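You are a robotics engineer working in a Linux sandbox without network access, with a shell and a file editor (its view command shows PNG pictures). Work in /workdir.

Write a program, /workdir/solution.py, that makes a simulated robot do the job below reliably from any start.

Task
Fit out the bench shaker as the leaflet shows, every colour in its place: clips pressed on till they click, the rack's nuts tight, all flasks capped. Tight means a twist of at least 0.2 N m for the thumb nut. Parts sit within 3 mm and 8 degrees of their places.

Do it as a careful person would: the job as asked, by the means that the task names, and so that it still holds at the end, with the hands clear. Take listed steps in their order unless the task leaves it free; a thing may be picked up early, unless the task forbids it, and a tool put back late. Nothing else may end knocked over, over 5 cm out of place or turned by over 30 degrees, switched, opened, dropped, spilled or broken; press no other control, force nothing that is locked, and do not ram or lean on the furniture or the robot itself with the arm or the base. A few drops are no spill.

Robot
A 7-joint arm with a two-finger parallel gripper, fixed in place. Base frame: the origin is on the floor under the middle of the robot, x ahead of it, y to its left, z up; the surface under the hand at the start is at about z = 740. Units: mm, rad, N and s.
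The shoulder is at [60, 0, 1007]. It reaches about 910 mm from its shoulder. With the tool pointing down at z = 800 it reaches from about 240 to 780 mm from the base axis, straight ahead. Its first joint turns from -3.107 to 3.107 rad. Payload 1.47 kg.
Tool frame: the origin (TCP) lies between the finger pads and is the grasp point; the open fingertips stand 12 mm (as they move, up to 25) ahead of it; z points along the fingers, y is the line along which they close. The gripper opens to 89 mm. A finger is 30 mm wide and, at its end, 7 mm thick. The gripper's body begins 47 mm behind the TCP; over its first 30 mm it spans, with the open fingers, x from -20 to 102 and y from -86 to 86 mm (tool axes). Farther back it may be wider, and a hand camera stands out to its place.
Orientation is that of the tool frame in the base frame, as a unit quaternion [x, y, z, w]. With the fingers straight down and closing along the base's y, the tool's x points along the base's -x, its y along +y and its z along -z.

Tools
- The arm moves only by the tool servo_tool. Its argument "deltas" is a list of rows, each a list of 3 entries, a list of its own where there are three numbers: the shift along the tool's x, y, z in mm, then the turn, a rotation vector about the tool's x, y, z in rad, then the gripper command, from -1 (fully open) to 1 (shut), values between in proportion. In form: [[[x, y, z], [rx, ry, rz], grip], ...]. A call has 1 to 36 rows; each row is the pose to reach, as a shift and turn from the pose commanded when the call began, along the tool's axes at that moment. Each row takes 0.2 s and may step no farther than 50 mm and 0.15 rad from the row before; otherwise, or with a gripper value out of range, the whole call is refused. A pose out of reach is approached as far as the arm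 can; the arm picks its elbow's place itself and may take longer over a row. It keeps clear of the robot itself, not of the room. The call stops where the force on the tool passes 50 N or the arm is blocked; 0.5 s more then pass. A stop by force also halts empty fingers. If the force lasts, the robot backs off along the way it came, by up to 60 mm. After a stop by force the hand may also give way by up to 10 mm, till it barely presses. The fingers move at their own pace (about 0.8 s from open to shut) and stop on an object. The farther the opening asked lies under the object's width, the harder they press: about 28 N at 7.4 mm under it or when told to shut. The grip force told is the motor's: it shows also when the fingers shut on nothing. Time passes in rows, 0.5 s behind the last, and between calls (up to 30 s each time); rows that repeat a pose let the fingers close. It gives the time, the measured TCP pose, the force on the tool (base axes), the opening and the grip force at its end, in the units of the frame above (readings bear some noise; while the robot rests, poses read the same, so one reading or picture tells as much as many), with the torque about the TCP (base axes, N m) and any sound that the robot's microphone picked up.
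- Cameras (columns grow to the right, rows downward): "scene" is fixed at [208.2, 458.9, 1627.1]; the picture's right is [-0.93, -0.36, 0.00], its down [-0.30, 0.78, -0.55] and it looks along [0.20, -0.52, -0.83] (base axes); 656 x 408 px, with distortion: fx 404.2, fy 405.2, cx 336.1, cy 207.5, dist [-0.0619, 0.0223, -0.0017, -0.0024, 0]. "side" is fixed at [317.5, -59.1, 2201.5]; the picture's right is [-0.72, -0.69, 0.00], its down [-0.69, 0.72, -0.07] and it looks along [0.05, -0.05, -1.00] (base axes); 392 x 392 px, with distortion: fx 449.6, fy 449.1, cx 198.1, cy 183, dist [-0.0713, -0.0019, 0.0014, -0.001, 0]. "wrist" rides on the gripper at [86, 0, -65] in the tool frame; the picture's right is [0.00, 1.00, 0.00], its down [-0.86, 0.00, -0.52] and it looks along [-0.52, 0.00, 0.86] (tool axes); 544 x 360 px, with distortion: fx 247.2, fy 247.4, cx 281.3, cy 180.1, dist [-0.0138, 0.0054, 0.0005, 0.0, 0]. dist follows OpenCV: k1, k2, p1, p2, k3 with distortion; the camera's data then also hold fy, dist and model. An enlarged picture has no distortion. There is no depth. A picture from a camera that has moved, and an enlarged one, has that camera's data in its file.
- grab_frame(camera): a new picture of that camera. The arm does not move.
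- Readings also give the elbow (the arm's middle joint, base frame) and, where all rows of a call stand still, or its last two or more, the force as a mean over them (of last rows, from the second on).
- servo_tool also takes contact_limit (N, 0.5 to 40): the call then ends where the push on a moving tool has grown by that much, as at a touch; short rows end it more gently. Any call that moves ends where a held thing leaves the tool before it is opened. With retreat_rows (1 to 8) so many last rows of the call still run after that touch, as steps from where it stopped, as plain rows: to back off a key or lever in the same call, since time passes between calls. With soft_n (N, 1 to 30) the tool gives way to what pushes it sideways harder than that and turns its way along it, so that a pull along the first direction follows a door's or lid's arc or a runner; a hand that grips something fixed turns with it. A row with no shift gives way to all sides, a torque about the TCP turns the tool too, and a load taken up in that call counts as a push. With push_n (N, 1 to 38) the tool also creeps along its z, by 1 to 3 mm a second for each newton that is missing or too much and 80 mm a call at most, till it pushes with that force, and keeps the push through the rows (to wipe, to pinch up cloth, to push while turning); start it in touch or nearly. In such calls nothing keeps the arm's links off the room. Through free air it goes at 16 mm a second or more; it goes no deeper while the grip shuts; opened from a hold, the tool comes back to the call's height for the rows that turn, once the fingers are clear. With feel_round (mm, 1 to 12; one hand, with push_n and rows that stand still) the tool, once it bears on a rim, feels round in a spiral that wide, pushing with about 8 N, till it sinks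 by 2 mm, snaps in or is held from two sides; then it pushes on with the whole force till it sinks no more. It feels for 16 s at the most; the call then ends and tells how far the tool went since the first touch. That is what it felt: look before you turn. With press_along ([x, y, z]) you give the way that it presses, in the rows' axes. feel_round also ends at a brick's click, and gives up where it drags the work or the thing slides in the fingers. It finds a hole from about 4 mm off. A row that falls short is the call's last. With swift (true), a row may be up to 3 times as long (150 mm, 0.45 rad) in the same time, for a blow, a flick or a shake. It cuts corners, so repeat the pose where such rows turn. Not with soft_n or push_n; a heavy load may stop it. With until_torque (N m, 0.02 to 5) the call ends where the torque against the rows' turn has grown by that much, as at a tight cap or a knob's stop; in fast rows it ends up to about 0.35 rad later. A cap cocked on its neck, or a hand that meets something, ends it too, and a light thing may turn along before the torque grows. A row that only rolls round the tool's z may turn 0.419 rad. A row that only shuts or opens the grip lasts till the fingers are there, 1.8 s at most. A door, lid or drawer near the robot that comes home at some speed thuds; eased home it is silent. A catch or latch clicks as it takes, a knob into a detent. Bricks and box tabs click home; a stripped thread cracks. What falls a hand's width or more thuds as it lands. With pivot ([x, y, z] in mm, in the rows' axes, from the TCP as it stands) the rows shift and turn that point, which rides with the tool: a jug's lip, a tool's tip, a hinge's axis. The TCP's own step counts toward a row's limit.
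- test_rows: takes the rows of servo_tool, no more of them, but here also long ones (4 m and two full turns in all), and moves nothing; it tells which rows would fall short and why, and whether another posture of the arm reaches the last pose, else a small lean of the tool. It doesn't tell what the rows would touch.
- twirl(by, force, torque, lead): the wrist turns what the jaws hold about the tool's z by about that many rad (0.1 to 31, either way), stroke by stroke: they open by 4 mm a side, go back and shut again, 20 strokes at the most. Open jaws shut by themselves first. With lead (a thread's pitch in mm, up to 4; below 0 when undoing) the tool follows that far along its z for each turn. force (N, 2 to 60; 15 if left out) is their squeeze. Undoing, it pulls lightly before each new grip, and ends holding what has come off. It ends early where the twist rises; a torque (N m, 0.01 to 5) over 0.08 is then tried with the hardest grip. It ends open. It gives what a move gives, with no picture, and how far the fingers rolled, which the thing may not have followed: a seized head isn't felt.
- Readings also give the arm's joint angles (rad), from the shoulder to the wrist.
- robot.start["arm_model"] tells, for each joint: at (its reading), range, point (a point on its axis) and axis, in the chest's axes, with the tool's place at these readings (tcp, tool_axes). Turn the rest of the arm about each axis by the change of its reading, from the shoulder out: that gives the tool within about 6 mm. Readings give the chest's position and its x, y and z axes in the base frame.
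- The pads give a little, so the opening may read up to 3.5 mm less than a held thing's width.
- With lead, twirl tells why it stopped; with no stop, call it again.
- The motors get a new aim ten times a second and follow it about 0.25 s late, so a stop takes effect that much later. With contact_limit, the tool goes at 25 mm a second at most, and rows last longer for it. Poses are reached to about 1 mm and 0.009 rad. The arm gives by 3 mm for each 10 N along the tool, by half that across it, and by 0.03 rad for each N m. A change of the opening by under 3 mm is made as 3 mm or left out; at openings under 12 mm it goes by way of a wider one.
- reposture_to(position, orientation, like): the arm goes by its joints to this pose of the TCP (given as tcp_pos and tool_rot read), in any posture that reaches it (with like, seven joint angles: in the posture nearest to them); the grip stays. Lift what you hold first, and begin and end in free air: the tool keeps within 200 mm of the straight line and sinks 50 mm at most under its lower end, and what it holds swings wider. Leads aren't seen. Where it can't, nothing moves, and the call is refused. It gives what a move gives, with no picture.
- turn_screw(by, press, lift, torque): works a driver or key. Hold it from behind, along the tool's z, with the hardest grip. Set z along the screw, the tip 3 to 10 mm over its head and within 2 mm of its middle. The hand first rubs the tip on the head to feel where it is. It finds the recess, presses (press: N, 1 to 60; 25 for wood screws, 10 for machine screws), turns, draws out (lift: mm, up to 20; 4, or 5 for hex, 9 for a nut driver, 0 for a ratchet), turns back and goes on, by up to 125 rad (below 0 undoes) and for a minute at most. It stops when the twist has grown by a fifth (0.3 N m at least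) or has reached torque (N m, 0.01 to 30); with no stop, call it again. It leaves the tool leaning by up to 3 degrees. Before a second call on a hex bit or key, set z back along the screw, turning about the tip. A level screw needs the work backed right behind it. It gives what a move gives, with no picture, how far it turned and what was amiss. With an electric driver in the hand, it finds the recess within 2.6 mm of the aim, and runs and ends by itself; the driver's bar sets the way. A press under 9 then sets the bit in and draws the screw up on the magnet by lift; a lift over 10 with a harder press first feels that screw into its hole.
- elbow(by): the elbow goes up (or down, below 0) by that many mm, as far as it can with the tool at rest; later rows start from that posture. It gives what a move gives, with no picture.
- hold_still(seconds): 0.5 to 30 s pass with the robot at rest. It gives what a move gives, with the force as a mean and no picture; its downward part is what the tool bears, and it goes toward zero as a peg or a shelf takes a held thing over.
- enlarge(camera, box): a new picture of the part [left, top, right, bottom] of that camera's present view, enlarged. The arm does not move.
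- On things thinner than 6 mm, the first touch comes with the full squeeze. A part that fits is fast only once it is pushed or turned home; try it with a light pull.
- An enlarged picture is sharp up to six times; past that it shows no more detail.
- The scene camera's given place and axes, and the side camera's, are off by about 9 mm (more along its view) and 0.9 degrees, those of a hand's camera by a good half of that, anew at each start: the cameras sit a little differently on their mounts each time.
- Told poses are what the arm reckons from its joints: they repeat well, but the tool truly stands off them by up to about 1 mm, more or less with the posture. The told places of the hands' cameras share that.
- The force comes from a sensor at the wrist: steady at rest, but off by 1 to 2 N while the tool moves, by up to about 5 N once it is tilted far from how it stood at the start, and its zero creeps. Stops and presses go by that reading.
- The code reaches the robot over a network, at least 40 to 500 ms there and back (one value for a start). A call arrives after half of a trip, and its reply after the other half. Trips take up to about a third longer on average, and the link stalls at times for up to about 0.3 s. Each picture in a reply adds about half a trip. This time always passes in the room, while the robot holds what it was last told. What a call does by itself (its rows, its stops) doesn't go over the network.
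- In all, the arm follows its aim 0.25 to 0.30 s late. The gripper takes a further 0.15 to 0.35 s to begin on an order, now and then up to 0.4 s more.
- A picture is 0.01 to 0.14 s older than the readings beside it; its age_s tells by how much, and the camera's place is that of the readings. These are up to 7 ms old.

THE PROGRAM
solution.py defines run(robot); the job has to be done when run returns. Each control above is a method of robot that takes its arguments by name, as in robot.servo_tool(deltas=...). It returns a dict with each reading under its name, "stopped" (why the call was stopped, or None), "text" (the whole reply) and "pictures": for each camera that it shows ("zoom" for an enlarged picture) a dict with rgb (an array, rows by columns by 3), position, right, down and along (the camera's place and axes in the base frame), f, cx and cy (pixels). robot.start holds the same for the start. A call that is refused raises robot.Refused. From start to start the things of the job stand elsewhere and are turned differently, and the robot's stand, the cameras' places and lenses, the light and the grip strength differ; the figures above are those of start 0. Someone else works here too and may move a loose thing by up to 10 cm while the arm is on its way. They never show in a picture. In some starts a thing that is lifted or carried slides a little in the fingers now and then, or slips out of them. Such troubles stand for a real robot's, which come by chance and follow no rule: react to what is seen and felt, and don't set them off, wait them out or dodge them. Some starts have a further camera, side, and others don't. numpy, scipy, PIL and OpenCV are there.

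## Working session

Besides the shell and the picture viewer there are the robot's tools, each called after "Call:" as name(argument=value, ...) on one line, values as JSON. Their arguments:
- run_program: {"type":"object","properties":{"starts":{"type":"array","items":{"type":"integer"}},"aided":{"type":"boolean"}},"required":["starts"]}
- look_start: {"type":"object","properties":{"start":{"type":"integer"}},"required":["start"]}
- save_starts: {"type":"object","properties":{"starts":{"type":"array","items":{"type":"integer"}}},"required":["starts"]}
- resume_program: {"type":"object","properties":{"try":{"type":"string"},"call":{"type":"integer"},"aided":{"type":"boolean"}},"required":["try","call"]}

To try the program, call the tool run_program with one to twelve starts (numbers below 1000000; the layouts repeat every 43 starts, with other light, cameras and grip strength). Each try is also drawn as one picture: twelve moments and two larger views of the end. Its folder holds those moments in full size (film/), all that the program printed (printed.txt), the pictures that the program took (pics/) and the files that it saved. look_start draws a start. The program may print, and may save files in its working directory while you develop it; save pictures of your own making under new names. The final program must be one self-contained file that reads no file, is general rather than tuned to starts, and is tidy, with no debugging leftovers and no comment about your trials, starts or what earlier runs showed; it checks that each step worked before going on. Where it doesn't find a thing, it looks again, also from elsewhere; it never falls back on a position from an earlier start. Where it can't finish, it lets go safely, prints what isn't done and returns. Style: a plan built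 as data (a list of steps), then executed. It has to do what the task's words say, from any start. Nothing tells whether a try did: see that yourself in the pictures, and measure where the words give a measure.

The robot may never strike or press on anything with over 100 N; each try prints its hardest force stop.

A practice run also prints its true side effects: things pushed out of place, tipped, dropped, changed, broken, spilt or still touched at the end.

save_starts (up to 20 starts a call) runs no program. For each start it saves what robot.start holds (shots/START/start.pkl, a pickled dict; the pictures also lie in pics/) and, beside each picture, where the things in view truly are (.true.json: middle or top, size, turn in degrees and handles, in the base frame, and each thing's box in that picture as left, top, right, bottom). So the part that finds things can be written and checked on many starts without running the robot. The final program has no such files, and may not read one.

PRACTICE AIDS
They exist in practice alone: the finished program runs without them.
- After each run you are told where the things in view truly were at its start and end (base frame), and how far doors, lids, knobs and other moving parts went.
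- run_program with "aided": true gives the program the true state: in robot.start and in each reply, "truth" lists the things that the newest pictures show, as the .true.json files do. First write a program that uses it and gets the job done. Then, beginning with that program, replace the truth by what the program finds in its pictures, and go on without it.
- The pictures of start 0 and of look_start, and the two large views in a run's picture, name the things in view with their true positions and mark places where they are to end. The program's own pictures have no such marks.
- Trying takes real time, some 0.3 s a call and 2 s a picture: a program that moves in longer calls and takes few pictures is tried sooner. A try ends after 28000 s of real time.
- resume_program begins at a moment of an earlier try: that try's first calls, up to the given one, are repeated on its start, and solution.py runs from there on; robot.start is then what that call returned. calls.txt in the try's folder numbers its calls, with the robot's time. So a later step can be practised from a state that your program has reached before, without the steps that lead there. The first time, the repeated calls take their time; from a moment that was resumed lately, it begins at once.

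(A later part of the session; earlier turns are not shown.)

```bash
cd /workdir; ls -R runs/005_start0; cat runs/005_start0/calls.txt; head -c 6000 runs/005_start0/printed.txt
```

```text
runs/005_start0:
calls.txt
film
film.png
pics
printed.txt
solution.py

runs/005_start0/film:
00_0s.png
01_0s.png
02_7s.png
03_7s.png
04_7s.png
05_7s.png
06_12s.png
07_12s.png
08_12s.png
09_12s.png
10_13s.png
11_13s.png

runs/005_start0/pics:
000_scene.json
000_scene.png
000_side.json
000_side.png
000_wrist.json
000_wrist.png
001_zoom.json
001_zoom.png
003_wrist.json
003_wrist.png
004_zoom.json
004_zoom.png
006_wrist.json
006_wrist.png
007_zoom.json
007_zoom.png
010_wrist.json
010_wrist.png
011_zoom.json
011_zoom.png
015_wrist.json
015_wrist.png
016_zoom.json
016_zoom.png
1 0.2 s enlarge
2 1.8 s servo_tool
3 2.0 s grab_frame
4 2.3 s enlarge
5 4.0 s servo_tool
6 4.2 s grab_frame
7 4.5 s enlarge
8 6.7 s servo_tool
9 6.9 s grab_frame
10 7.3 s enlarge
11 8.5 s servo_tool
12 12.2 s servo_tool
13 12.4 s grab_frame
14 12.8 s enlarge
[{'name': 'shaker tube rack', 'centre': [500.0, 287.0, 760.0], 'size': [212.0, 34.0, 33.0], 'yaw': 0.0, 'tilt': 0, 'foot_top_z': [744.0, 777.0]}, {'name': 'white culture tube', 'centre': [556.0, 215.0, 794.0], 'size': [19.0, 19.0, 100.0], 'yaw': -90.0, 'tilt': 0, 'foot_top_z': [744.0, 844.0]}, {'name': 'orange culture tube', 'centre': [388.0, 215.0, 794.0], 'size': [19.0, 19.0, 100.0], 'yaw': -90.0, 'tilt': 0, 'foot_top_z': [744.0, 844.0]}, {'name': 'purple culture tube', 'centre': [612.0, 215.0, 794.0], 'size': [19.0, 19.0, 100.0], 'yaw': -90.0, 'tilt': 0, 'foot_top_z': [744.0, 844.0]}, {'name': 'pink culture tube', 'centre': [500.0, 215.0, 794.0], 'size': [19.0, 19.0, 100.0], 'yaw': -90.0, 'tilt': 0, 'foot_top_z': [744.0, 844.0]}, {'name': 'black culture tube',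 'centre': [444.0, 215.0, 794.0], 'size': [19.0, 19.0, 100.0], 'yaw': -90.0, 'tilt': 0, 'foot_top_z': [744.0, 844.0]}, {'name': 'red taped flask', 'centre': [592.0, -499.0, 784.0], 'size': [51.0, 51.0, 80.0], 'yaw': -90.0, 'tilt': 0, 'foot_top_z': [744.0, 824.0]}, {'name': 'red slip cap', 'centre': [384.0, 143.0, 756.0], 'size': [29.0, 29.0, 25.0], 'yaw': -90.0, 'tilt': 0, 'foot_top_z': [744.0, 769.0]}, {'name': 'yellow taped flask', 'centre': [383.0, -342.0, 784.0], 'size': [51.0, 51.0, 80.0], 'yaw': -90.0, 'tilt': 0, 'foot_top_z': [744.0, 824.0]}, {'name': 'yellow slip cap', 'centre': [498.0, 143.0, 756.0], 'size': [29.0, 29.0, 25.0], 'yaw': -90.0, 'tilt': 0, 'foot_top_z': [744.0, 769.0]}, {'name': 'green taped flask', 'centre': [593.0, -343.0, 784.0], 'size': [51.0, 51.0, 80.0], 'yaw': -90.0, 'tilt': 0, 'foot_top_z': [744.0, 824.0]}, {'name': 'green slip cap', 'centre': [488.0, -421.0, 756.0], 'size': [29.0, 29.0, 25.0], 'yaw': -90.0, 'tilt': 0, 'foot_top_z': [744.0, 769.0]}, {'name': 'blue taped flask', 'centre': [382.0, -498.0, 784.0], 'size': [51.0, 51.0, 80.0], 'yaw': -90.0, 'tilt': 0, 'foot_top_z': [744.0, 824.0]}, {'name': 'blue slip cap', 'centre': [441.0, 143.0, 756.0], 'size': [29.0, 29.0, 25.0], 'yaw': -90.0, 'tilt': 0, 'foot_top_z': [744.0, 769.0]}, {'name': 'thumb nut', 'centre': [562.0, 143.0, 765.0], 'size': [26.0, 26.0, 43.0], 'yaw': -90.0, 'tilt': 0, 'foot_top_z': [744.0, 787.0]}, {'name': 'thumb nut', 'centre': [618.0, 143.0, 765.0], 'size': [26.0, 26.0, 43.0], 'yaw': -90.0, 'tilt': 0, 'foot_top_z': [744.0, 787.0]}]
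2.12 times; it has an f, cx and cy of its own {'position': array([ 208.2,  458.9, 1627.1]), 'right': array([-0.9324, -0.3614,  0.    ]), 'down': array([-0.3013,  0.7772, -0.5524]), 'along': array([ 0.1996, -0.5151, -0.8336]), 'f': 857.5, 'cx': 632.6, 'cy': 416.4, 'age_s': 0.1, 'rgb': (412, 656, 3)}
time_s: 1.8
tcp_pos: [520.4, -119.9, 999.9]
tool_rot: [0.001, 0.975, 0.0, 0.222]
contact_force: [0.3, -0.1, 0.2]
moment: [0.01, 0.06, 0.01]
opening: 88.8
finger_force: 0.0
joint angles: [-0.524, -0.281, 0.223, 2.382, 0.323, 0.627, 2.623]
elbow: [38.3, 25.8, 1303.2]
joints allow a turn about the tool's z of: [0.524, -6.283]
chest position: [0.1, -0.0, 1007.1]
chest axes: [[1.0, 0.0, -0.0001], [0.0, 1.0, 0.0], [0.0001, 0.0, 1.0]]
['stopped', 'text', 'time_s', 'tcp_pos', 'tool_rot', 'contact_force', 'moment', 'opening', 'finger_force', 'joint angles', 'elbow', "joints allow a turn about the tool's z of", 'chest position', 'chest axes', 'truth', 'pictures'] []
taken
1.48 times; it has an f, cx and cy of its own {'position': array([ 414.5, -120.3, 1020.3]), 'right': array([ 5.e-04,  1.e+00, -6.e-04]), 'down': array([5.480e-01, 2.000e-04, 8.365e-01]), 'along': array([ 8.365e-01, -7.000e-04, -5.480e-01]), 'f': 366.3, 'cx': 273.8, 'cy': 269.3, 'age_s': 0.076, 'rgb': (358, 544, 3)}
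time_s: 4.0
tcp_pos: [500.4, -120.5, 950.2]
tool_rot: [0.001, 1.0, -0.002, 0.003]
contact_force: [0.3, -0.5, -0.1]
moment: [0.06, 0.04, 0.0]
opening: 88.8
finger_force: 0.1
joint angles: [-0.571, -0.03, 0.302, 2.126, 0.009, 1.04, 2.869]
elbow: [102.8, -9.1, 1301.0]
joints allow a turn about the tool's z of: [0.175, -5.934]
chest position: [0.1, -0.0, 1007.1]
chest axes: [[1.0, 0.0, -0.0001], [0.0, 1.0, 0.0], [0.0001, 0.0, 1.0]]
['stopped', 'text', 'time_s', 'tcp_pos', 'tool_rot', 'contact_force', 'moment', 'opening', 'finger_force', 'joint angles', 'elbow', "joints allow a turn about the tool's z of", 'chest position', 'chest axes', 'truth', 'pictures'] []
time_s: 6.7
tcp_pos: [470.2, -420.2, 919.4]
tool_rot: [0.0, 1.0, 0.002, 0.001]
contact_force: [0.2, -0.5, 0.3]
moment: [0.08, 0.0, 0.01]
opening: 88.8
finger_force: 0.0
joint angles: [-0.866, 0.435, 0.08, 1.602, -0.031, 1.11, 2.363]
elbow: [173.8, -126.9, 1251.0]
joints allow a turn about the tool's z of: [0.698, -5.934]
chest position: [-0.0, -0.0, 1007.1]
chest axes: [[1.0, -0.0001, 0.0], [0.0001, 1.0, 0.0], [0.0, 0.0, 1.0]]
['stopped', 'text', 'time_s', 'tcp_pos', 'tool_rot', 'contact_force', 'moment', 'opening', 'finger_force', 'joint angles', 'elbow', "joints allow a turn about the tool's z of", 'chest position', 'chest axes', 'truth', 'pictures'] []
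time_s: 8.5
tcp_pos: [469.7, -420.1, 950.7]
tool_rot: [0.001, 1.0, 0.001, 0.002]
contact_force: [0.0, 0.0, 0.0]
moment: [0.0, 0.01, -0.01]
opening: 88.8
finger_force: 0.1
joint angles: [-0.859, 0.408, 0.073, 1.552, -0.028, 1.182, 2.363]
elbow: [170.0, -121.7, 1255.1]
joints allow a turn about the tool's z of: [0.698, -5.934]
chest position: [-0.0, -0.0, 1007.1]
chest axes: [[1.0, 0.0, 0.0], [0.0, 1.0, 0.0], [0.0, 0.0, 1.0]]
['stopped', 'text', 'time_s', 'tcp_pos', 'tool_rot', 'contact_force', 'moment', 'opening', 'finger_force', 'joint angles', 'elbow', "joints allow a turn about the tool's z of", 'chest position', 'chest axes', 'truth', 'pictures'] []
time_s: 12.2
tcp_pos: [470.6, 215.1, 949.6]
tool_rot: [0.002, 1.0, -0.001, 0.0]
contact_force: [-0.1, -0.5, 0.3]
moment: [0.06, -0.02, -0.01]
opening: 88.8
finger_force: 0.1
joint angles: [-1.234, -0.733, 1.435, 2.042, 0.754, 1.311, 3.063]
elbow: [45.8, 197.1, 1230.1]
joints allow a turn about the tool's z of: [0.175, -6.283]
chest position: [-0.0, -0.0, 1007.1]
chest axes: [[1.0, 0.0
```

View /workdir/runs/005_start0/film.png

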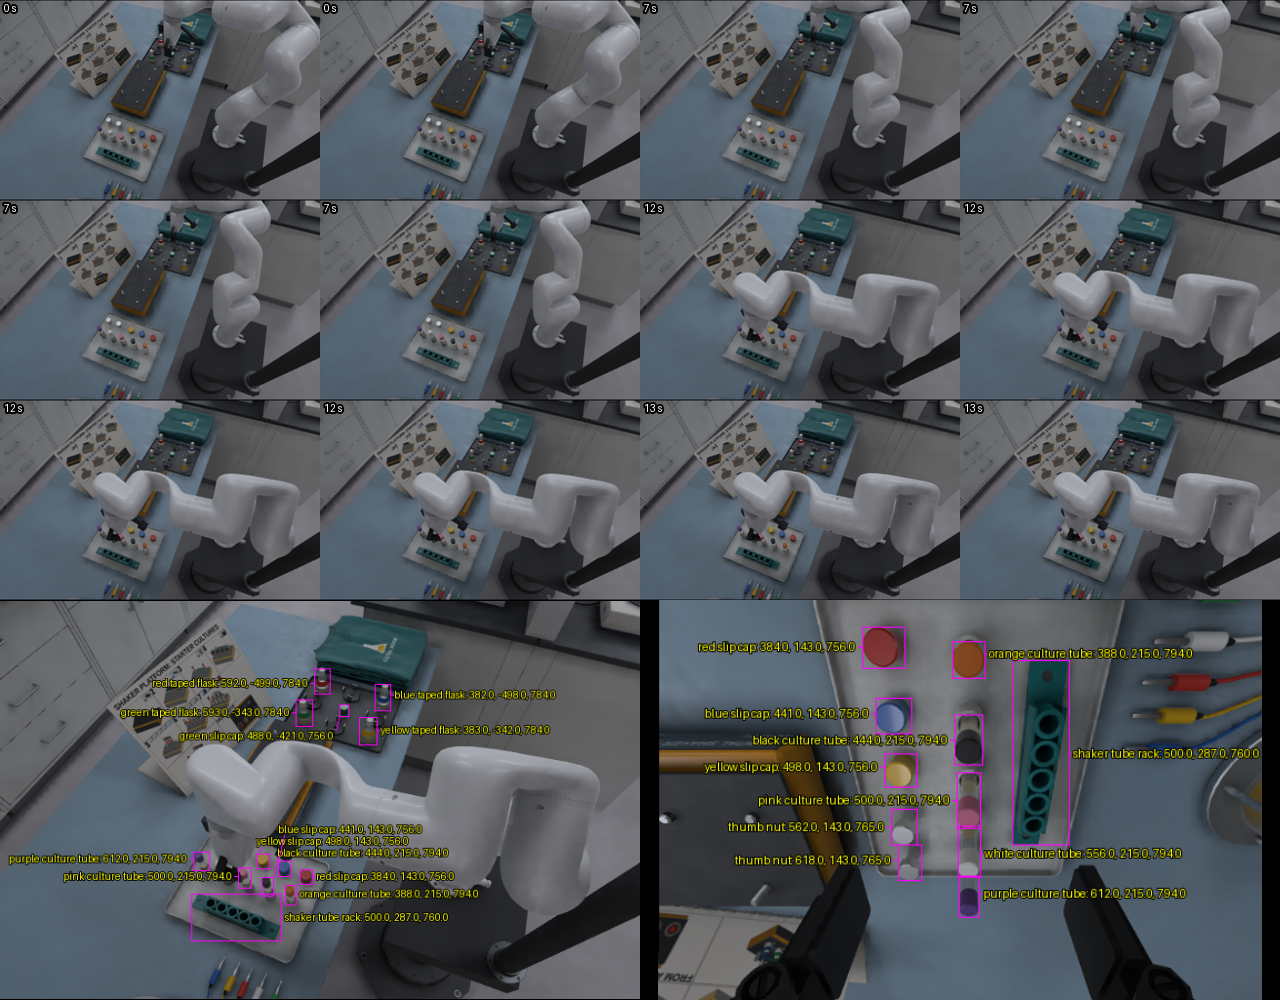

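```bash
cd /workdir; cat > mont.py <<'E'
import sys, cv2, numpy as np
# usage: mont.py out cols scale files...
out=sys.argv[1]; cols=int(sys.argv[2]); sc=float(sys.argv[3]); ims=[]
for f in sys.argv[4:]:
    rot=f.endswith(':r')
    im=cv2.imread(f.replace(':r',''))
    if rot: im=im[::-1,::-1].copy()
    im=cv2.resize(im,None,fx=sc,fy=sc,interpolation=cv2.INTER_CUBIC)
    cv2.putText(im,f.split('/')[-1][:20],(3,12),0,0.45,(0,255,255),1)
    ims.append(im)
h=max(i.shape[0] for i in ims); w=max(i.shape[1] for i in ims)
rows=(len(ims)+cols-1)//cols
M=np.zeros((rows*h,cols*w,3),np.uint8)
for k,i in enumerate(ims): M[k//cols*h:k//cols*h+i.shape[0],k%cols*w:k%cols*w+i.shape[1]]=i
cv2.imwrite(out,M)
E
cd runs/005_start0/pics; python3 /workdir/mont.py /tmp/a.png 2 1.5 001_zoom.png 003_wrist.png:r 004_zoom.png:r 007_zoom.png:r 011_zoom.png:r 016_zoom.png:r
```

```text
(no output)
```

View /tmp/a.png

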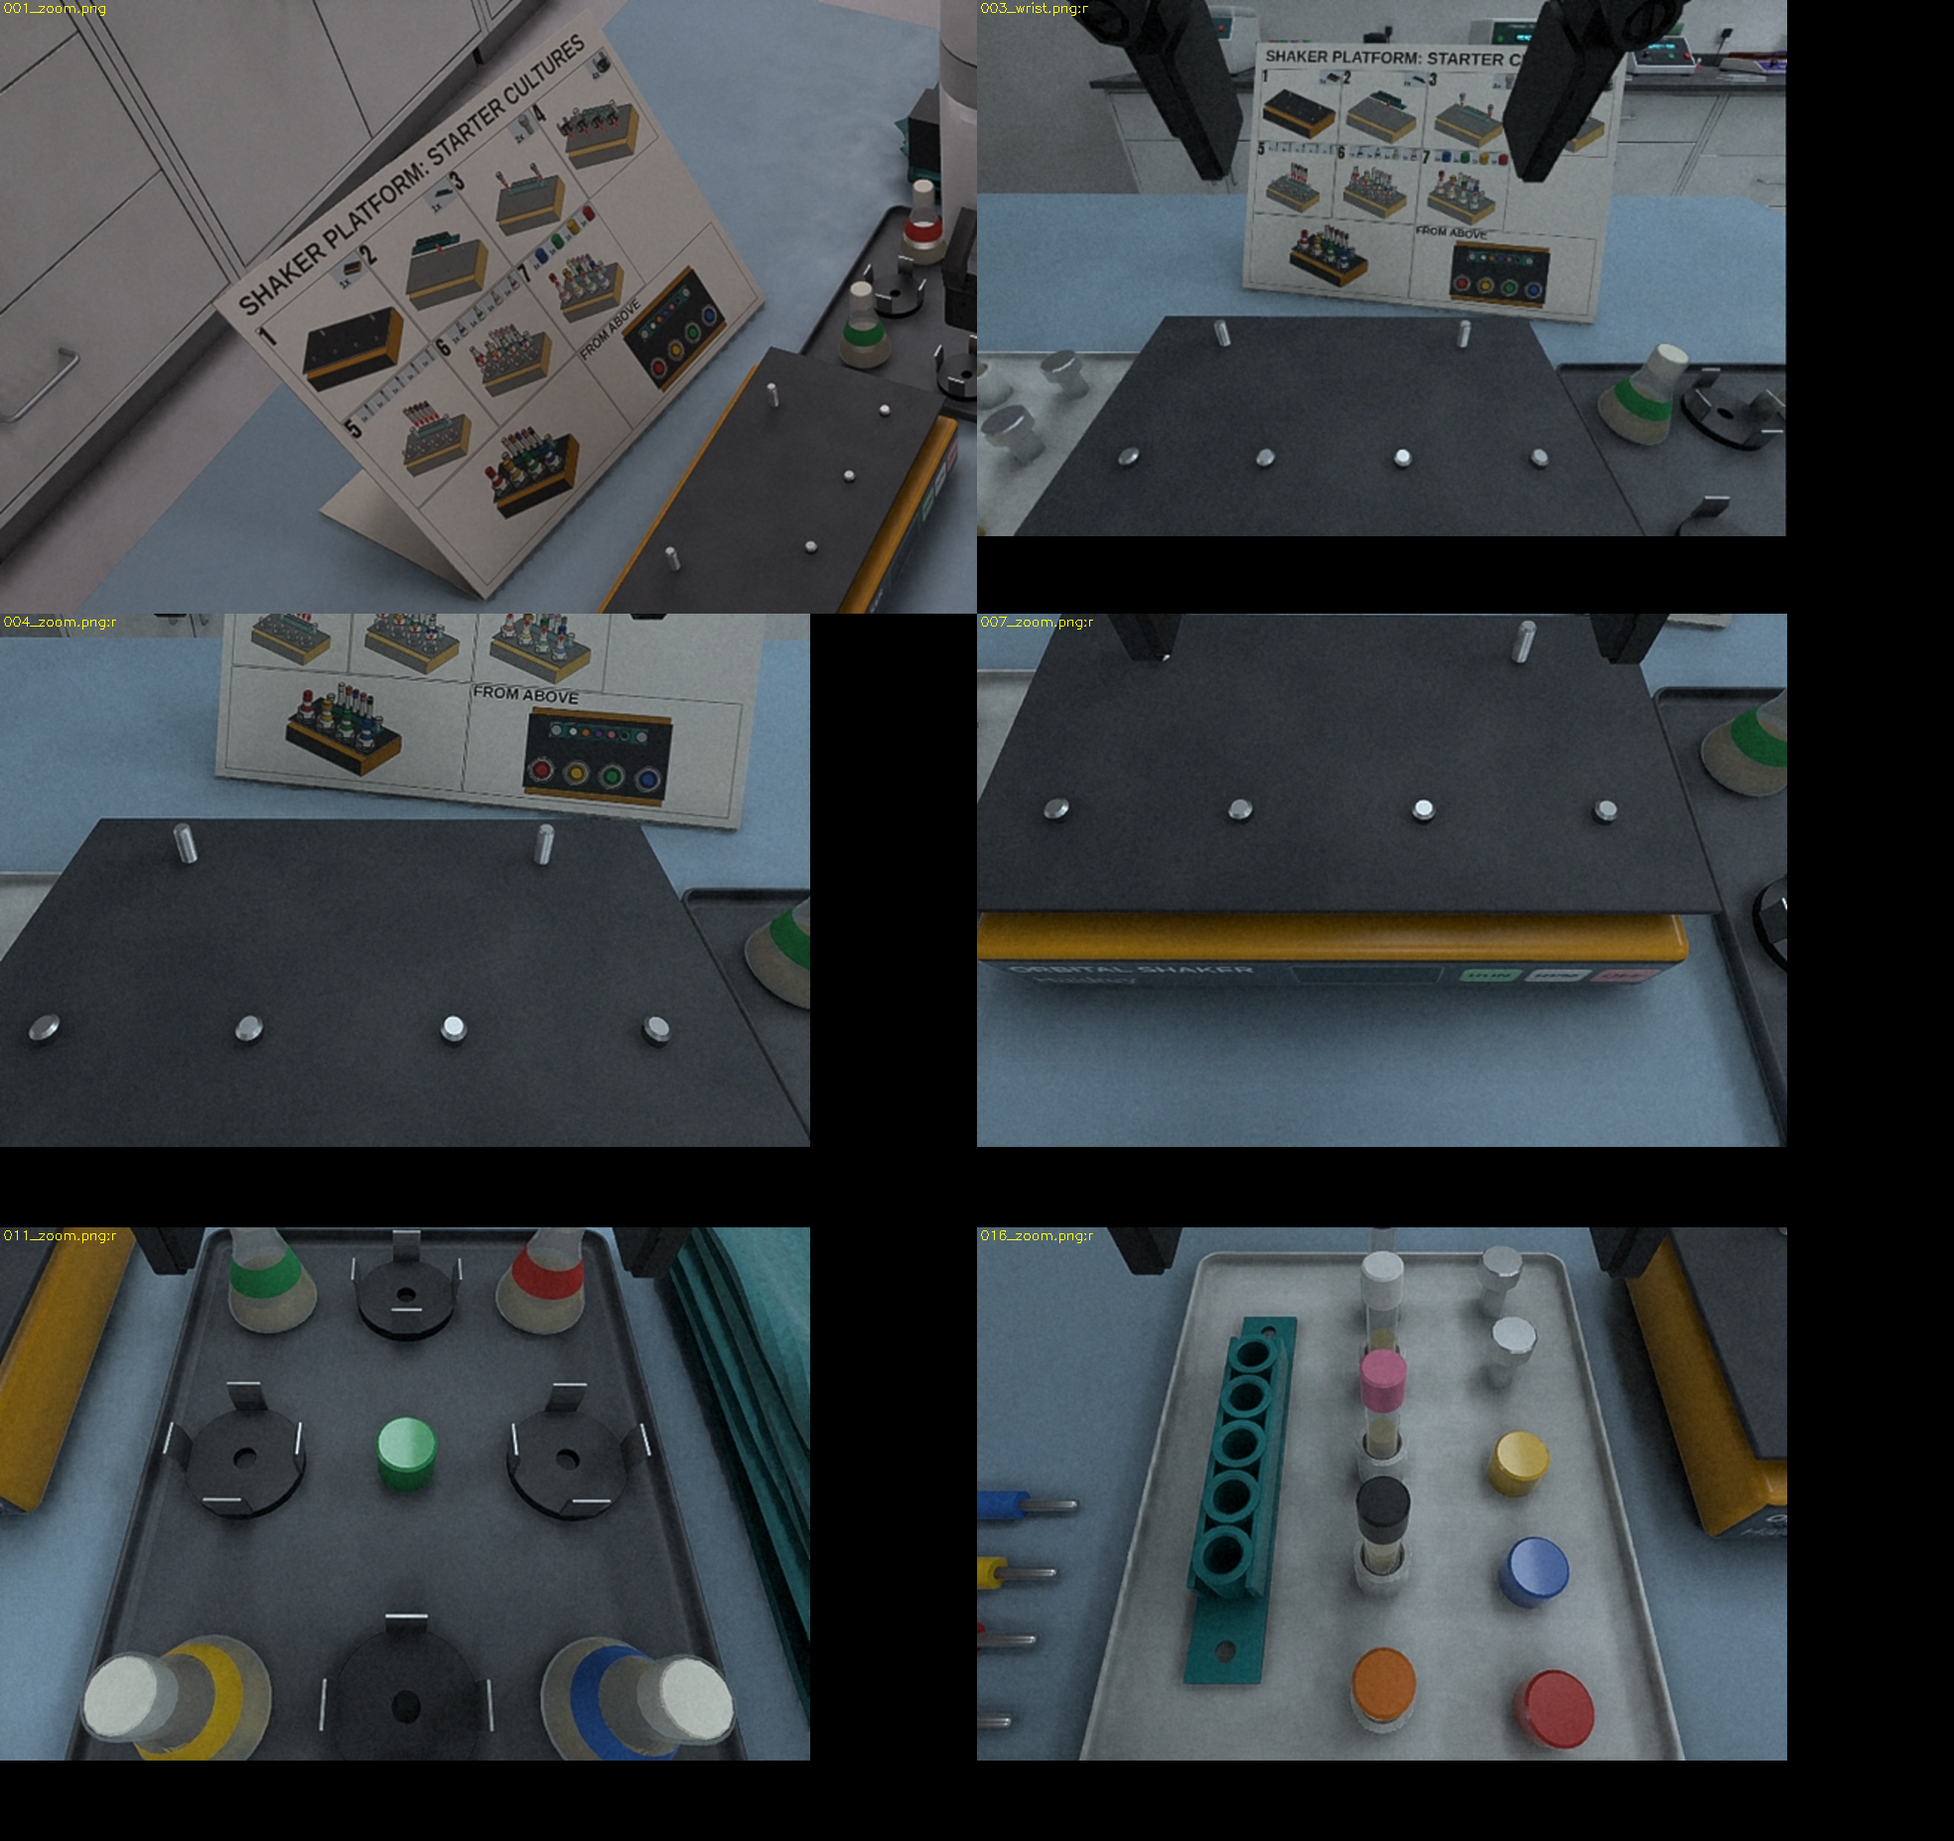

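```bash
mkdir -p /workdir/dev; cd /workdir; cat > dev/base0.py <<'E'
import numpy as np, pickle, cv2
from scipy.spatial.transform import Rotation as Rot
R0 = Rot.from_quat([0,1,0,0])
CAM = np.array([86.,0,-65])
def ori(yaw, pitch=0, roll=0):
    return Rot.from_rotvec([0,0,yaw])*R0*Rot.from_rotvec([0,pitch,0])*Rot.from_rotvec([roll,0,0])
def wrap(a): return (a+np.pi)%(2*np.pi)-np.pi
class Arm:
    def __init__(s, robot):
        s.robot=robot; s.take(robot.start); s.g=-1; s.shots=[]; s.pic=robot.start['pictures'].get('wrist') or robot.grab_frame(camera='wrist')['pictures']['wrist']
    def take(s,r):
        s.r=r; s.p=np.array(r['tcp_pos'],float); s.R=Rot.from_quat(r['tool_rot']); s.q=np.array(r['joint angles'])
        return r
    def yaw(s):
        y=s.R.apply([0,1,0]); return np.arctan2(-y[0],y[1])
    def go(s,p,yaw=None,pitch=0,roll=0,g=None,step=45,**kw):
        p=np.array(p,float)
        if g is not None: s.g=g
        y0=s.yaw()
        if yaw is None: yaw=y0
        az=lambda p: np.arctan2(p[1],p[0]-60)
        psi0=(y0-az(s.p))%(2*np.pi); psi0+=2*np.pi*np.round((np.pi-s.q[6]-psi0)/(2*np.pi))
        psi1=(yaw-az(p))%(2*np.pi)
        dy=psi1-psi0+az(p)-az(s.p)
        t0=(ori(y0).inv()*s.R).as_rotvec(); t1=(ori(0).inv()*ori(0,pitch,roll)).as_rotvec()
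        n=int(max(np.ceil(np.linalg.norm(p-s.p)/step),np.ceil((abs(dy)+np.linalg.norm(t1-t0))/0.14),1))
        way=[(s.p+(p-s.p)*k/n, ori(y0+dy*k/n)*Rot.from_rotvec(t0+(t1-t0)*k/n)) for k in range(1,n+1)]
        m=int(np.ceil(n/20)); 
        for ch in np.array_split(np.arange(n),m):
            P,R=(s.p,s.R) if ch[0]==0 else way[ch[0]-1]
            rows=[[list(R.inv().apply(way[k][0]-P)),list((R.inv()*way[k][1]).as_rotvec()),s.g] for k in ch]
            r=s.take(s.robot.servo_tool(deltas=rows,**kw))
            if r['stopped']: print('STOP',r['stopped']); break
        print('go',np.round(p,1),'err',np.round(s.p-p,1),np.round((s.R*ori(yaw,pitch,roll).inv()).as_rotvec(),4),'q',s.q,'F',r['contact_force'],'op',r['opening'])
        return r
    def grip(s,w,rows=1):
        s.g=float(np.clip(1-2*w/88.8,-1,1)) if w is not None else 1
        return s.take(s.robot.servo_tool(deltas=[[[0,0,0],[0,0,0],s.g]]*rows))
    def view(s,target,dist,yaw,elev,off=0.0):
        """camera sees the target `elev` rad from straight down, `off` rad under its axis"""
        pitch=elev-off-np.radians(31)
        R=ori(yaw,-pitch)
        d=np.array([np.cos(yaw)*np.sin(elev),np.sin(yaw)*np.sin(elev),-np.cos(elev)])
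        s.go(np.array(target)-d*dist-R.apply(CAM),yaw,-pitch)
    def zoom(s,target,half,tag=''):
        t=s.R.inv().apply(np.array(target)-s.p)-CAM
        a=np.radians(31); c=np.array([t[1],-np.cos(a)*t[0]-np.sin(a)*t[2],-np.sin(a)*t[0]+np.cos(a)*t[2]])
        f=s.pic['f']; u=s.pic['cx']+f*c[0]/c[2]; v=s.pic['cy']+f*c[1]/c[2]; h=max(f*half/c[2],30)
        h=min(h,180); w=h*544/360
        u=np.clip(u,w,544-w); v=np.clip(v,h,360-h)
        r=s.robot.enlarge(camera='wrist',box=[int(u-w),int(v-h),int(u+w),int(v+h)])
        p=r['pictures']['zoom']; p['tag']=tag; p['target']=target; p['tcp']=s.p; p['rot']=s.R.as_quat(); p['q']=s.q; s.shots.append(p); return p
    def frame(s,tag='',camera='wrist'):
        p=s.robot.grab_frame(camera=camera)['pictures'][camera]; p['tag']=tag; p['tcp']=s.p; p['rot']=s.R.as_quat(); p['q']=s.q; s.shots.append(p); return p
    def fixed(s,target,half,camera='scene',tag=''):
        c=s.robot.start['pictures'][camera]; d=np.array(target)-c['position']; z=d@c['along']
        u=c['cx']+c['f']*(d@c['right'])/z; v=c['cy']+c['f']*(d@c['down'])/z; H,W=c['rgb'].shape[:2]
        h=c['f']*half/z; w=h*W/H; u=np.clip(u,w,W-w); v=np.clip(v,h,H-h)
        p=s.robot.enlarge(camera=camera,box=[int(u-w),int(v-h),int(u+w),int(v+h)])['pictures']['zoom']
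        p['tag']=tag; p['tcp']=s.p; p['rot']=s.R.as_quat(); p['q']=s.q; p['opening']=s.r['opening']; s.shots.append(p); return p
    def save(s): pickle.dump(s.shots,open('shots.pkl','wb'))
E
cat > dev/ex1.py <<'E'
def run(robot):
    a=Arm(robot); D=np.radians
    S=[490,-130,810]
    # calibration views of the platform
    for yaw,el,dist in [(D(30),D(25),260),(D(90),D(25),260),(D(90),D(0),200),(D(180),D(20),260),(D(180),D(45),260),(D(270),D(25),260),(D(270),D(10),340)]:
        a.view(S,dist,yaw,el,off=-D(6) if el<D(30) else 0); a.frame('cal'); a.zoom(S,110,'cal')
    # snap stud, thread stud
    for T,tag in [([470,-156,812],'snap'),([566,-205,820],'thread')]:
        a.view(T,200,D(90),D(65),off=D(-10)); a.zoom(T,28,tag)
    a.go([480,-150,1000],D(90))
    for T,tag,half,views in [([488,-343,755],'clip',48,[(270,5),(270,30),(315,58)]),([383,-342,784],'flask',55,[(270,10),(315,62)]),([488,-421,756],'cap',30,[(270,5),(315,55)])]:
        for yaw,el in views:
            a.view(T,240,D(yaw),D(el),off=D(-10)); a.zoom(T,half,tag)
    a.go([480,-150,1020],D(270))
    a.go([480,150,1020],D(270))
    for T,tag,half,views in [([500,287,760],'rack',80,[(270,0),(270,58),(180,0),(180,55)]),([562,143,765],'nut',35,[(180,58),(90,5),(90,55)]),([388,215,794],'tube',65,[(90,60),(90,5)])]:
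        for yaw,el in views:
            a.view(T,260,D(yaw),D(el),off=D(-10)); a.zoom(T,half,tag)
    # gripper silhouettes
    a.go([420,0,1050],D(90))
    c=robot.start['pictures']['scene']
    al=np.array([420,0,1100])-c['position']; yaw=np.arctan2(al[1],al[0]); el=np.arctan2(-al[2],np.hypot(al[0],al[1]))
    a.go([420,-50,1100],yaw+np.pi,pitch=-0.6)
    for w in (88.8,60,40,20):
        a.grip(w); print(a.r['text']); a.fixed(a.p-a.R.apply([0,0,50]),110,tag='grip%d'%w); 
    a.save()
E
cat dev/base0.py dev/ex1.py > solution.py
```

```text
(no output)
```

Call:
run_program(starts=[0])

```text
start 0: the program ran to its end; ended at 116 s after 76 calls; force stops 0; side effects: none; picture: runs/006_start0/film.png
truly, at the start (base frame, mm): shaker tube rack middle [500.0, 287.0, 760.0], turned 0.0 degrees; white culture tube middle [556.0, 215.0, 794.0], turned -90.0 degrees; orange culture tube middle [388.0, 215.0, 794.0], turned -90.0 degrees; purple culture tube middle [612.0, 215.0, 794.0], turned -90.0 degrees; pink culture tube middle [500.0, 215.0, 794.0], turned -90.0 degrees; black culture tube middle [444.0, 215.0, 794.0], turned -90.0 degrees; red taped flask middle [592.0, -499.0, 784.0], turned -90.0 degrees; red slip cap middle [384.0, 143.0, 756.0], turned -90.0 degrees; yellow taped flask middle [383.0, -342.0, 784.0], turned -90.0 degrees; yellow slip cap middle [498.0, 143.0, 756.0], turned -90.0 degrees; green taped flask middle [593.0, -343.0, 784.0], turned -90.0 degrees; green slip cap middle [488.0, -421.0, 756.0], turned -90.0 degrees; blue taped flask middle [382.0, -498.0, 784.0], turned -90.0 degrees; blue slip cap middle [441.0, 143.0, 756.0], turned -90.0 degrees; thumb nut middle [562.0, 143.0, 765.0], turned -90.0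 degrees; thumb nut middle [618.0, 143.0, 765.0], turned -90.0 degrees
truly, at the end (base frame, mm): shaker tube rack middle [500.0, 287.0, 760.0], turned 0.0 degrees; white culture tube middle [556.0, 215.0, 794.0], turned -90.0 degrees; orange culture tube middle [388.0, 215.0, 794.0], turned -90.0 degrees; purple culture tube middle [612.0, 215.0, 794.0], turned -90.0 degrees; pink culture tube middle [500.0, 215.0, 794.0], turned -90.0 degrees; black culture tube middle [444.0, 215.0, 794.0], turned -90.0 degrees; red taped flask middle [592.0, -499.0, 784.0], turned -90.0 degrees; red slip cap middle [384.0, 143.0, 756.0], turned -90.0 degrees; yellow taped flask middle [383.0, -342.0, 784.0], turned -90.0 degrees; yellow slip cap middle [498.0, 143.0, 756.0], turned -90.0 degrees; green taped flask middle [593.0, -343.0, 784.0], turned -90.0 degrees; green slip cap middle [488.0, -421.0, 756.0], turned -90.0 degrees; blue taped flask middle [382.0, -498.0, 784.0], turned -90.0 degrees; blue slip cap middle [441.0, 143.0, 756.0], turned -90.0 degrees; thumb nut middle [562.0, 143.0, 765.0], turned -90.0 degrees; thumb nut middle [618.0, 143.0, 765.0], turned -90.0 degrees
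 1.143  1.04 ] F [0.1, -0.1, 0.0] op 88.8
go [388.   97.6 927.6] err [-0.1 -0.1 -0.2] [-0.0045 -0.0004 -0.0031] q [-0.009 -0.354 -0.086  2.609  0.744  1.089  1.059] F [0.0, -0.5, 0.3] op 88.8
go [388.  257.1 966.8] err [0.3 0.2 0.6] [-0.0017  0.0052 -0.0036] q [ 0.023 -0.024  0.742  2.042 -0.187  1.321  2.402] F [0.2, -0.5, 0.0] op 88.8
go [ 420.    0. 1050.] err [ 1.  -0.8 -0.2] [ 0.0014 -0.0071  0.    ] q [-0.173 -0.412  0.14   2.203  0.058  1.34   1.513] F [0.1, -0.3, 0.0] op 88.8
go [ 420.  -50. 1100.] err [0.2 0.5 0.2] [0.001  0.0016 0.0022] q [-0.185 -0.058 -0.223  1.758  0.394  1.887  0.77 ] F [0.4, -0.7, 0.1] op 88.8
time_s: 110.0
tcp_pos: [419.9, -49.4, 1100.0]
tool_rot: [0.805, -0.514, -0.249, -0.157]
contact_force: [-0.2, -0.3, 0.2]
mean force: [-0.01, -0.47, 0.22]
moment: [0.01, -0.03, -0.01]
opening: 88.8
finger_force: 0.1
joint angles: [-0.185, -0.059, -0.223, 1.759, 0.393, 1.887, 0.77]
elbow: [91.0, -17.9, 1302.0]
joints allow a turn about the tool's z of: [2.269, -3.84]
chest position: [-0.0, -0.0, 1007.1]
chest axes: [[1.0, 0.0, 0.0], [0.0, 1.0, 0.0], [0.0, 0.0, 1.0]]
time_s: 111.9
tcp_pos: [419.9, -49.4, 1100.0]
tool_rot: [0.805, -0.514, -0.249, -0.157]
contact_force: [0.0, -0.5, 0.2]
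mean force: [0.01, -0.46, 0.25]
moment: [0.04, -0.01, -0.01]
opening: 60.0
finger_force: 0.1
joint angles: [-0.185, -0.059, -0.223, 1.759, 0.393, 1.885, 0.77]
elbow: [91.0, -17.9, 1302.0]
joints allow a turn about the tool's z of: [2.269, -3.84]
chest position: [-0.0, -0.0, 1007.1]
chest axes: [[1.0, 0.0, 0.0], [0.0, 1.0, 0.0], [0.0, 0.0, 1.0]]
time_s: 113.6
tcp_pos: [419.9, -49.4, 1100.0]
tool_rot: [0.805, -0.514, -0.249, -0.157]
contact_force: [0.0, -0.4, 0.2]
mean force: [0.0, -0.48, 0.23]
moment: [0.01, -0.01, 0.0]
opening: 40.0
finger_force: 0.0
joint angles: [-0.185, -0.059, -0.223, 1.759, 0.393, 1.885, 0.77]
elbow: [91.0, -17.9, 1302.0]
joints allow a turn about the tool's z of: [2.269, -3.84]
chest position: [-0.0, -0.0, 1007.1]
chest axes: [[1.0, 0.0, 0.0], [0.0, 1.0, 0.0], [0.0, 0.0, 1.0]]
time_s: 115.5
tcp_pos: [419.9, -49.4, 1100.0]
tool_rot: [0.805, -0.514, -0.249, -0.157]
contact_force: [-0.1, -0.6, 0.4]
mean force: [0.0, -0.51, 0.22]
moment: [0.03, -0.03, -0.02]
opening: 20.0
finger_force: 0.0
joint angles: [-0.185, -0.059, -0.223, 1.759, 0.393, 1.885, 0.77]
elbow: [91.0, -17.9, 1302.0]
joints allow a turn about the tool's z of: [2.269, -3.84]
chest position: [-0.0, -0.0, 1007.1]
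chest axes: [[1.0, 0.0, 0.0], [0.0, 1.0, 0.0], [0.0, 0.0, 1.0]]
```

```bash
cd /workdir; ls runs/006_start0; grep '^go' runs/006_start0/printed.txt | cut -c1-150; cat > dev/showshots.py <<'E'
import sys,pickle,cv2,numpy as np
sh=pickle.load(open(sys.argv[1],'rb')); idx=eval(sys.argv[2]); cols=int(sys.argv[3]); sc=float(sys.argv[4]); gam=float(sys.argv[5]) if len(sys.argv)>5 else 1
ims=[]
for i in idx:
    if i>=len(sh): break
    p=sh[i]; im=p['rgb'][:,:,::-1]
    if p['down'][2]>0: im=im[::-1,::-1]
    im=(255*(im/255.)**gam).astype(np.uint8)
    im=cv2.resize(im,None,fx=sc,fy=sc,interpolation=cv2.INTER_CUBIC).copy()
    cv2.putText(im,f"{i} {p.get('tag','')}",(3,12),0,0.45,(0,255,255),1); ims.append(im)
h=max(i.shape[0] for i in ims); w=max(i.shape[1] for i in ims)
M=np.zeros(((len(ims)+cols-1)//cols*h,cols*w,3),np.uint8)
for k,i in enumerate(ims): M[k//cols*h:k//cols*h+i.shape[0],k%cols*w:k%cols*w+i.shape[1]]=i
cv2.imwrite('/tmp/a.png',M); print(len(sh))
E
python3 dev/showshots.py runs/006_start0/shots.pkl "range(14,36)" 4 0.9 0.7
```

```text
calls.txt
film
film.png
pics
printed.txt
shots.pkl
solution.py
go [ 469.3 -141.9  980.6] err [ 0.2 -0.5  0.1] [ 0.0024 -0.0014  0.0003] q [-0.548 -0.129  0.202  2.14   0.031  1.129  2.257] F [0.4, 0.2, -0.3] op 88
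go [ 490.  -153.9  980.6] err [-0.1  0.2  0.4] [0.     0.0028 0.0028] q [-0.494 -0.049  0.148  2.056  0.007  1.138  1.22 ] F [0.0, -0.2, 0.1] op 88.8
go [490.  -79.5 914.7] err [ 0.7  0.3 -0.5] [-0.0015 -0.0048 -0.0018] q [-0.36  -0.038  0.365  2.283 -0.525  0.962  1.897] F [0.0, -0.3, -0.1] op 88.8
go [ 498.9 -130.   982.1] err [-0.1  0.  -0.7] [ 0.0021 -0.0008 -0.0019] q [-0.251 -0.11  -0.045  2.142  0.026  1.026 -0.307] F [0.1, 0.0, -0.2] op 88
go [ 574.7 -130.   951.6] err [-0.1  0.4 -0.4] [ 0.0017  0.0063 -0.0022] q [-0.209  0.421 -0.017  1.497 -0.047  1.466 -0.215] F [0.3, -0.2, -0.4] op 8
go [ 490.  -106.1  980.6] err [ 0.2 -0.5  0.5] [-0.0057 -0.0028  0.0057] q [-0.265 -0.099  0.024  2.112 -0.003  1.126 -1.817] F [0.3, 0.2, -0.2] op 88
go [ 490.  -137.2 1059.8] err [-0.5  0.1 -0.2] [-0.0022 -0.0035 -0.0062] q [-0.337 -0.021 -0.096  1.798  0.236  1.473 -2.033] F [-0.2, -0.5, 0.1] op 8
go [ 470.  -230.2  909.5] err [ 0.7  0.7 -0.3] [0.003  0.0037 0.0061] q [-0.62   0.482 -0.192  1.646  0.581  1.646  0.6  ] F [0.4, -0.4, 0.5] op 88.8
go [ 566.  -279.2  917.5] err [-1.1 -1.1  0.5] [-0.0009  0.0045  0.0003] q [-0.679  0.902 -0.134  0.939  0.642  1.866  0.791] F [0.7, -0.2, 0.6] op 88
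go [ 480. -150. 1000.] err [-0.3  0.1 -1.2] [-0.     -0.0057 -0.0085] q [-0.18  -0.105 -0.157  2.065 -0.016  1.175  1.25 ] F [0.1, 0.1, -0.3] op 88.8
go [ 488.  -386.8  907.9] err [ 1.5  0.3 -0.2] [-0.0011  0.0048  0.0064] q [-0.665  0.597 -0.201  1.374  0.297  1.405 -2.501] F [-0.3, -0.6, 0.2] op 8
go [ 488.  -318.1  912.1] err [-0.4 -0.1  0.7] [-0.      0.0012 -0.0029] q [-0.347  0.209 -0.264  1.977 -0.098  0.874 -2.11 ] F [0.0, -0.5, -0.2] op 8
go [ 420.3 -275.3  882. ] err [ 0.6 -0.1 -0. ] [-0.0004 -0.0017  0.0019] q [-0.538 -0.079 -0.297  2.569 -1.576 -0.014 -1.618] F [0.1, -0.5, 0.8] op 88
go [ 383.  -372.3  940.1] err [-0.2 -0.4 -1.4] [ 0.0062 -0.      0.    ] q [-0.422  0.257 -0.543  1.819  0.257  1.278 -2.627] F [0.0, -0.2, -0.4] op 8
go [ 309.2 -268.2  904. ] err [-0.3  0.4  0.3] [-0.0059 -0.0056 -0.0023] q [-0.602 -0.504  0.042  3.042  0.897 -0.168  2.433] F [0.0, 0.0, 0.0] op 88.
go [ 488.  -464.8  908.9] err [ 0.1 -0.4 -1.5] [0.0031 0.0014 0.0002] q [-0.836  0.885 -0.122  0.885  0.26   1.606 -2.517] F [0.3, -0.3, 0.2] op 88.8
go [ 425.1 -358.1  887.9] err [0.2 0.5 0. ] [-0.0023  0.0015  0.0014] q [-0.674  0.033 -0.11   2.545 -0.059 -0.03  -3.082] F [-0.2, 0.1, -0.1] op 88.8
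go [ 480. -150. 1020.] err [-0.4  0.3  0.4] [ 0.0057 -0.      0.0014] q [-0.436 -0.106  0.086  2.004  0.016  1.246 -1.927] F [0.2, -0.5, 0.1] op 88.8
go [ 480.  150. 1020.] err [ 0.8  0.2 -0.9] [-0.0014  0.0014 -0.0014] q [-0.126 -0.115  0.445  2.004  0.051  1.244 -1.267] F [0.4, -0.4, 0.1] op 88.8
go [500.  230.  928.5] err [ 0.5 -1.5  0.2] [-0.0067  0.0011  0.0016] q [-0.082  0.054  0.445  2.154  0.421  0.853 -1.477] F [0.1, -0.1, 0.5] op 88.8
go [500.  399.7 897.6] err [0.8 0.  1.7] [ 0.0072 -0.0094 -0.0013] q [ 0.834  1.127  0.276  0.546 -0.632  2.004 -0.66 ] F [0.2, 0.0, 0.4] op 88.8
go [443.  287.  928.5] err [-0.6  0.8 -0.7] [ 0.0007  0.0047 -0.0039] q [ 0.284 -0.094  0.426  2.351 -0.339  0.627  0.967] F [0.1, -0.2, 0.4] op 88.8
go [605.3 287.  903.3] err [-21.    0.6   2.5] [-0.0032 -0.117   0.0031] q [ 0.333  1.117  0.319  0.504 -0.056  1.962  0.525] F [0.3, -0.8, 0.0] op 88
go [674.7 143.  902.6] err [-85.6 134.4   3. ] [ 0.0019 -0.1631 -0.0006] q [ 0.332  1.162  0.309  0.419 -0.054  2.007  0.508] F [0.7, -0.8, 0.6] op 88
go [562.  185.1 937.8] err [-0.4  0.5  0.9] [-0.0001 -0.0036  0.0048] q [ 0.496  0.33  -0.044  1.696 -0.251  1.246  2.115] F [0.0, 0.4, -0.1] op 88.8
go [562.   37.7 908.3] err [-0.7  0.2 -0.5] [0.0022 0.0014 0.0004] q [-0.042  0.244 -0.126  1.976  0.688  1.143  1.04 ] F [0.1, -0.1, 0.0] op 88.8
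go [388.   97.6 927.6] err [-0.1 -0.1 -0.2] [-0.0045 -0.0004 -0.0031] q [-0.009 -0.354 -0.086  2.609  0.744  1.089  1.059] F [0.0, -0.5, 0.3] op 88.8
go [388.  257.1 966.8] err [0.3 0.2 0.6] [-0.0017  0.0052 -0.0036] q [ 0.023 -0.024  0.742  2.042 -0.187  1.321  2.402] F [0.2, -0.5, 0.0] op 88.8
go [ 420.    0. 1050.] err [ 1.  -0.8 -0.2] [ 0.0014 -0.0071  0.    ] q [-0.173 -0.412  0.14   2.203  0.058  1.34   1.513] F [0.1, -0.3, 0.0] op 88.8
go [ 420.  -50. 1100.] err [0.2 0.5 0.2] [0.001  0.0016 0.0022] q [-0.185 -0.058 -0.223  1.758  0.394  1.887  0.77 ] F [0.4, -0.7, 0.1] op 88.8
36
```

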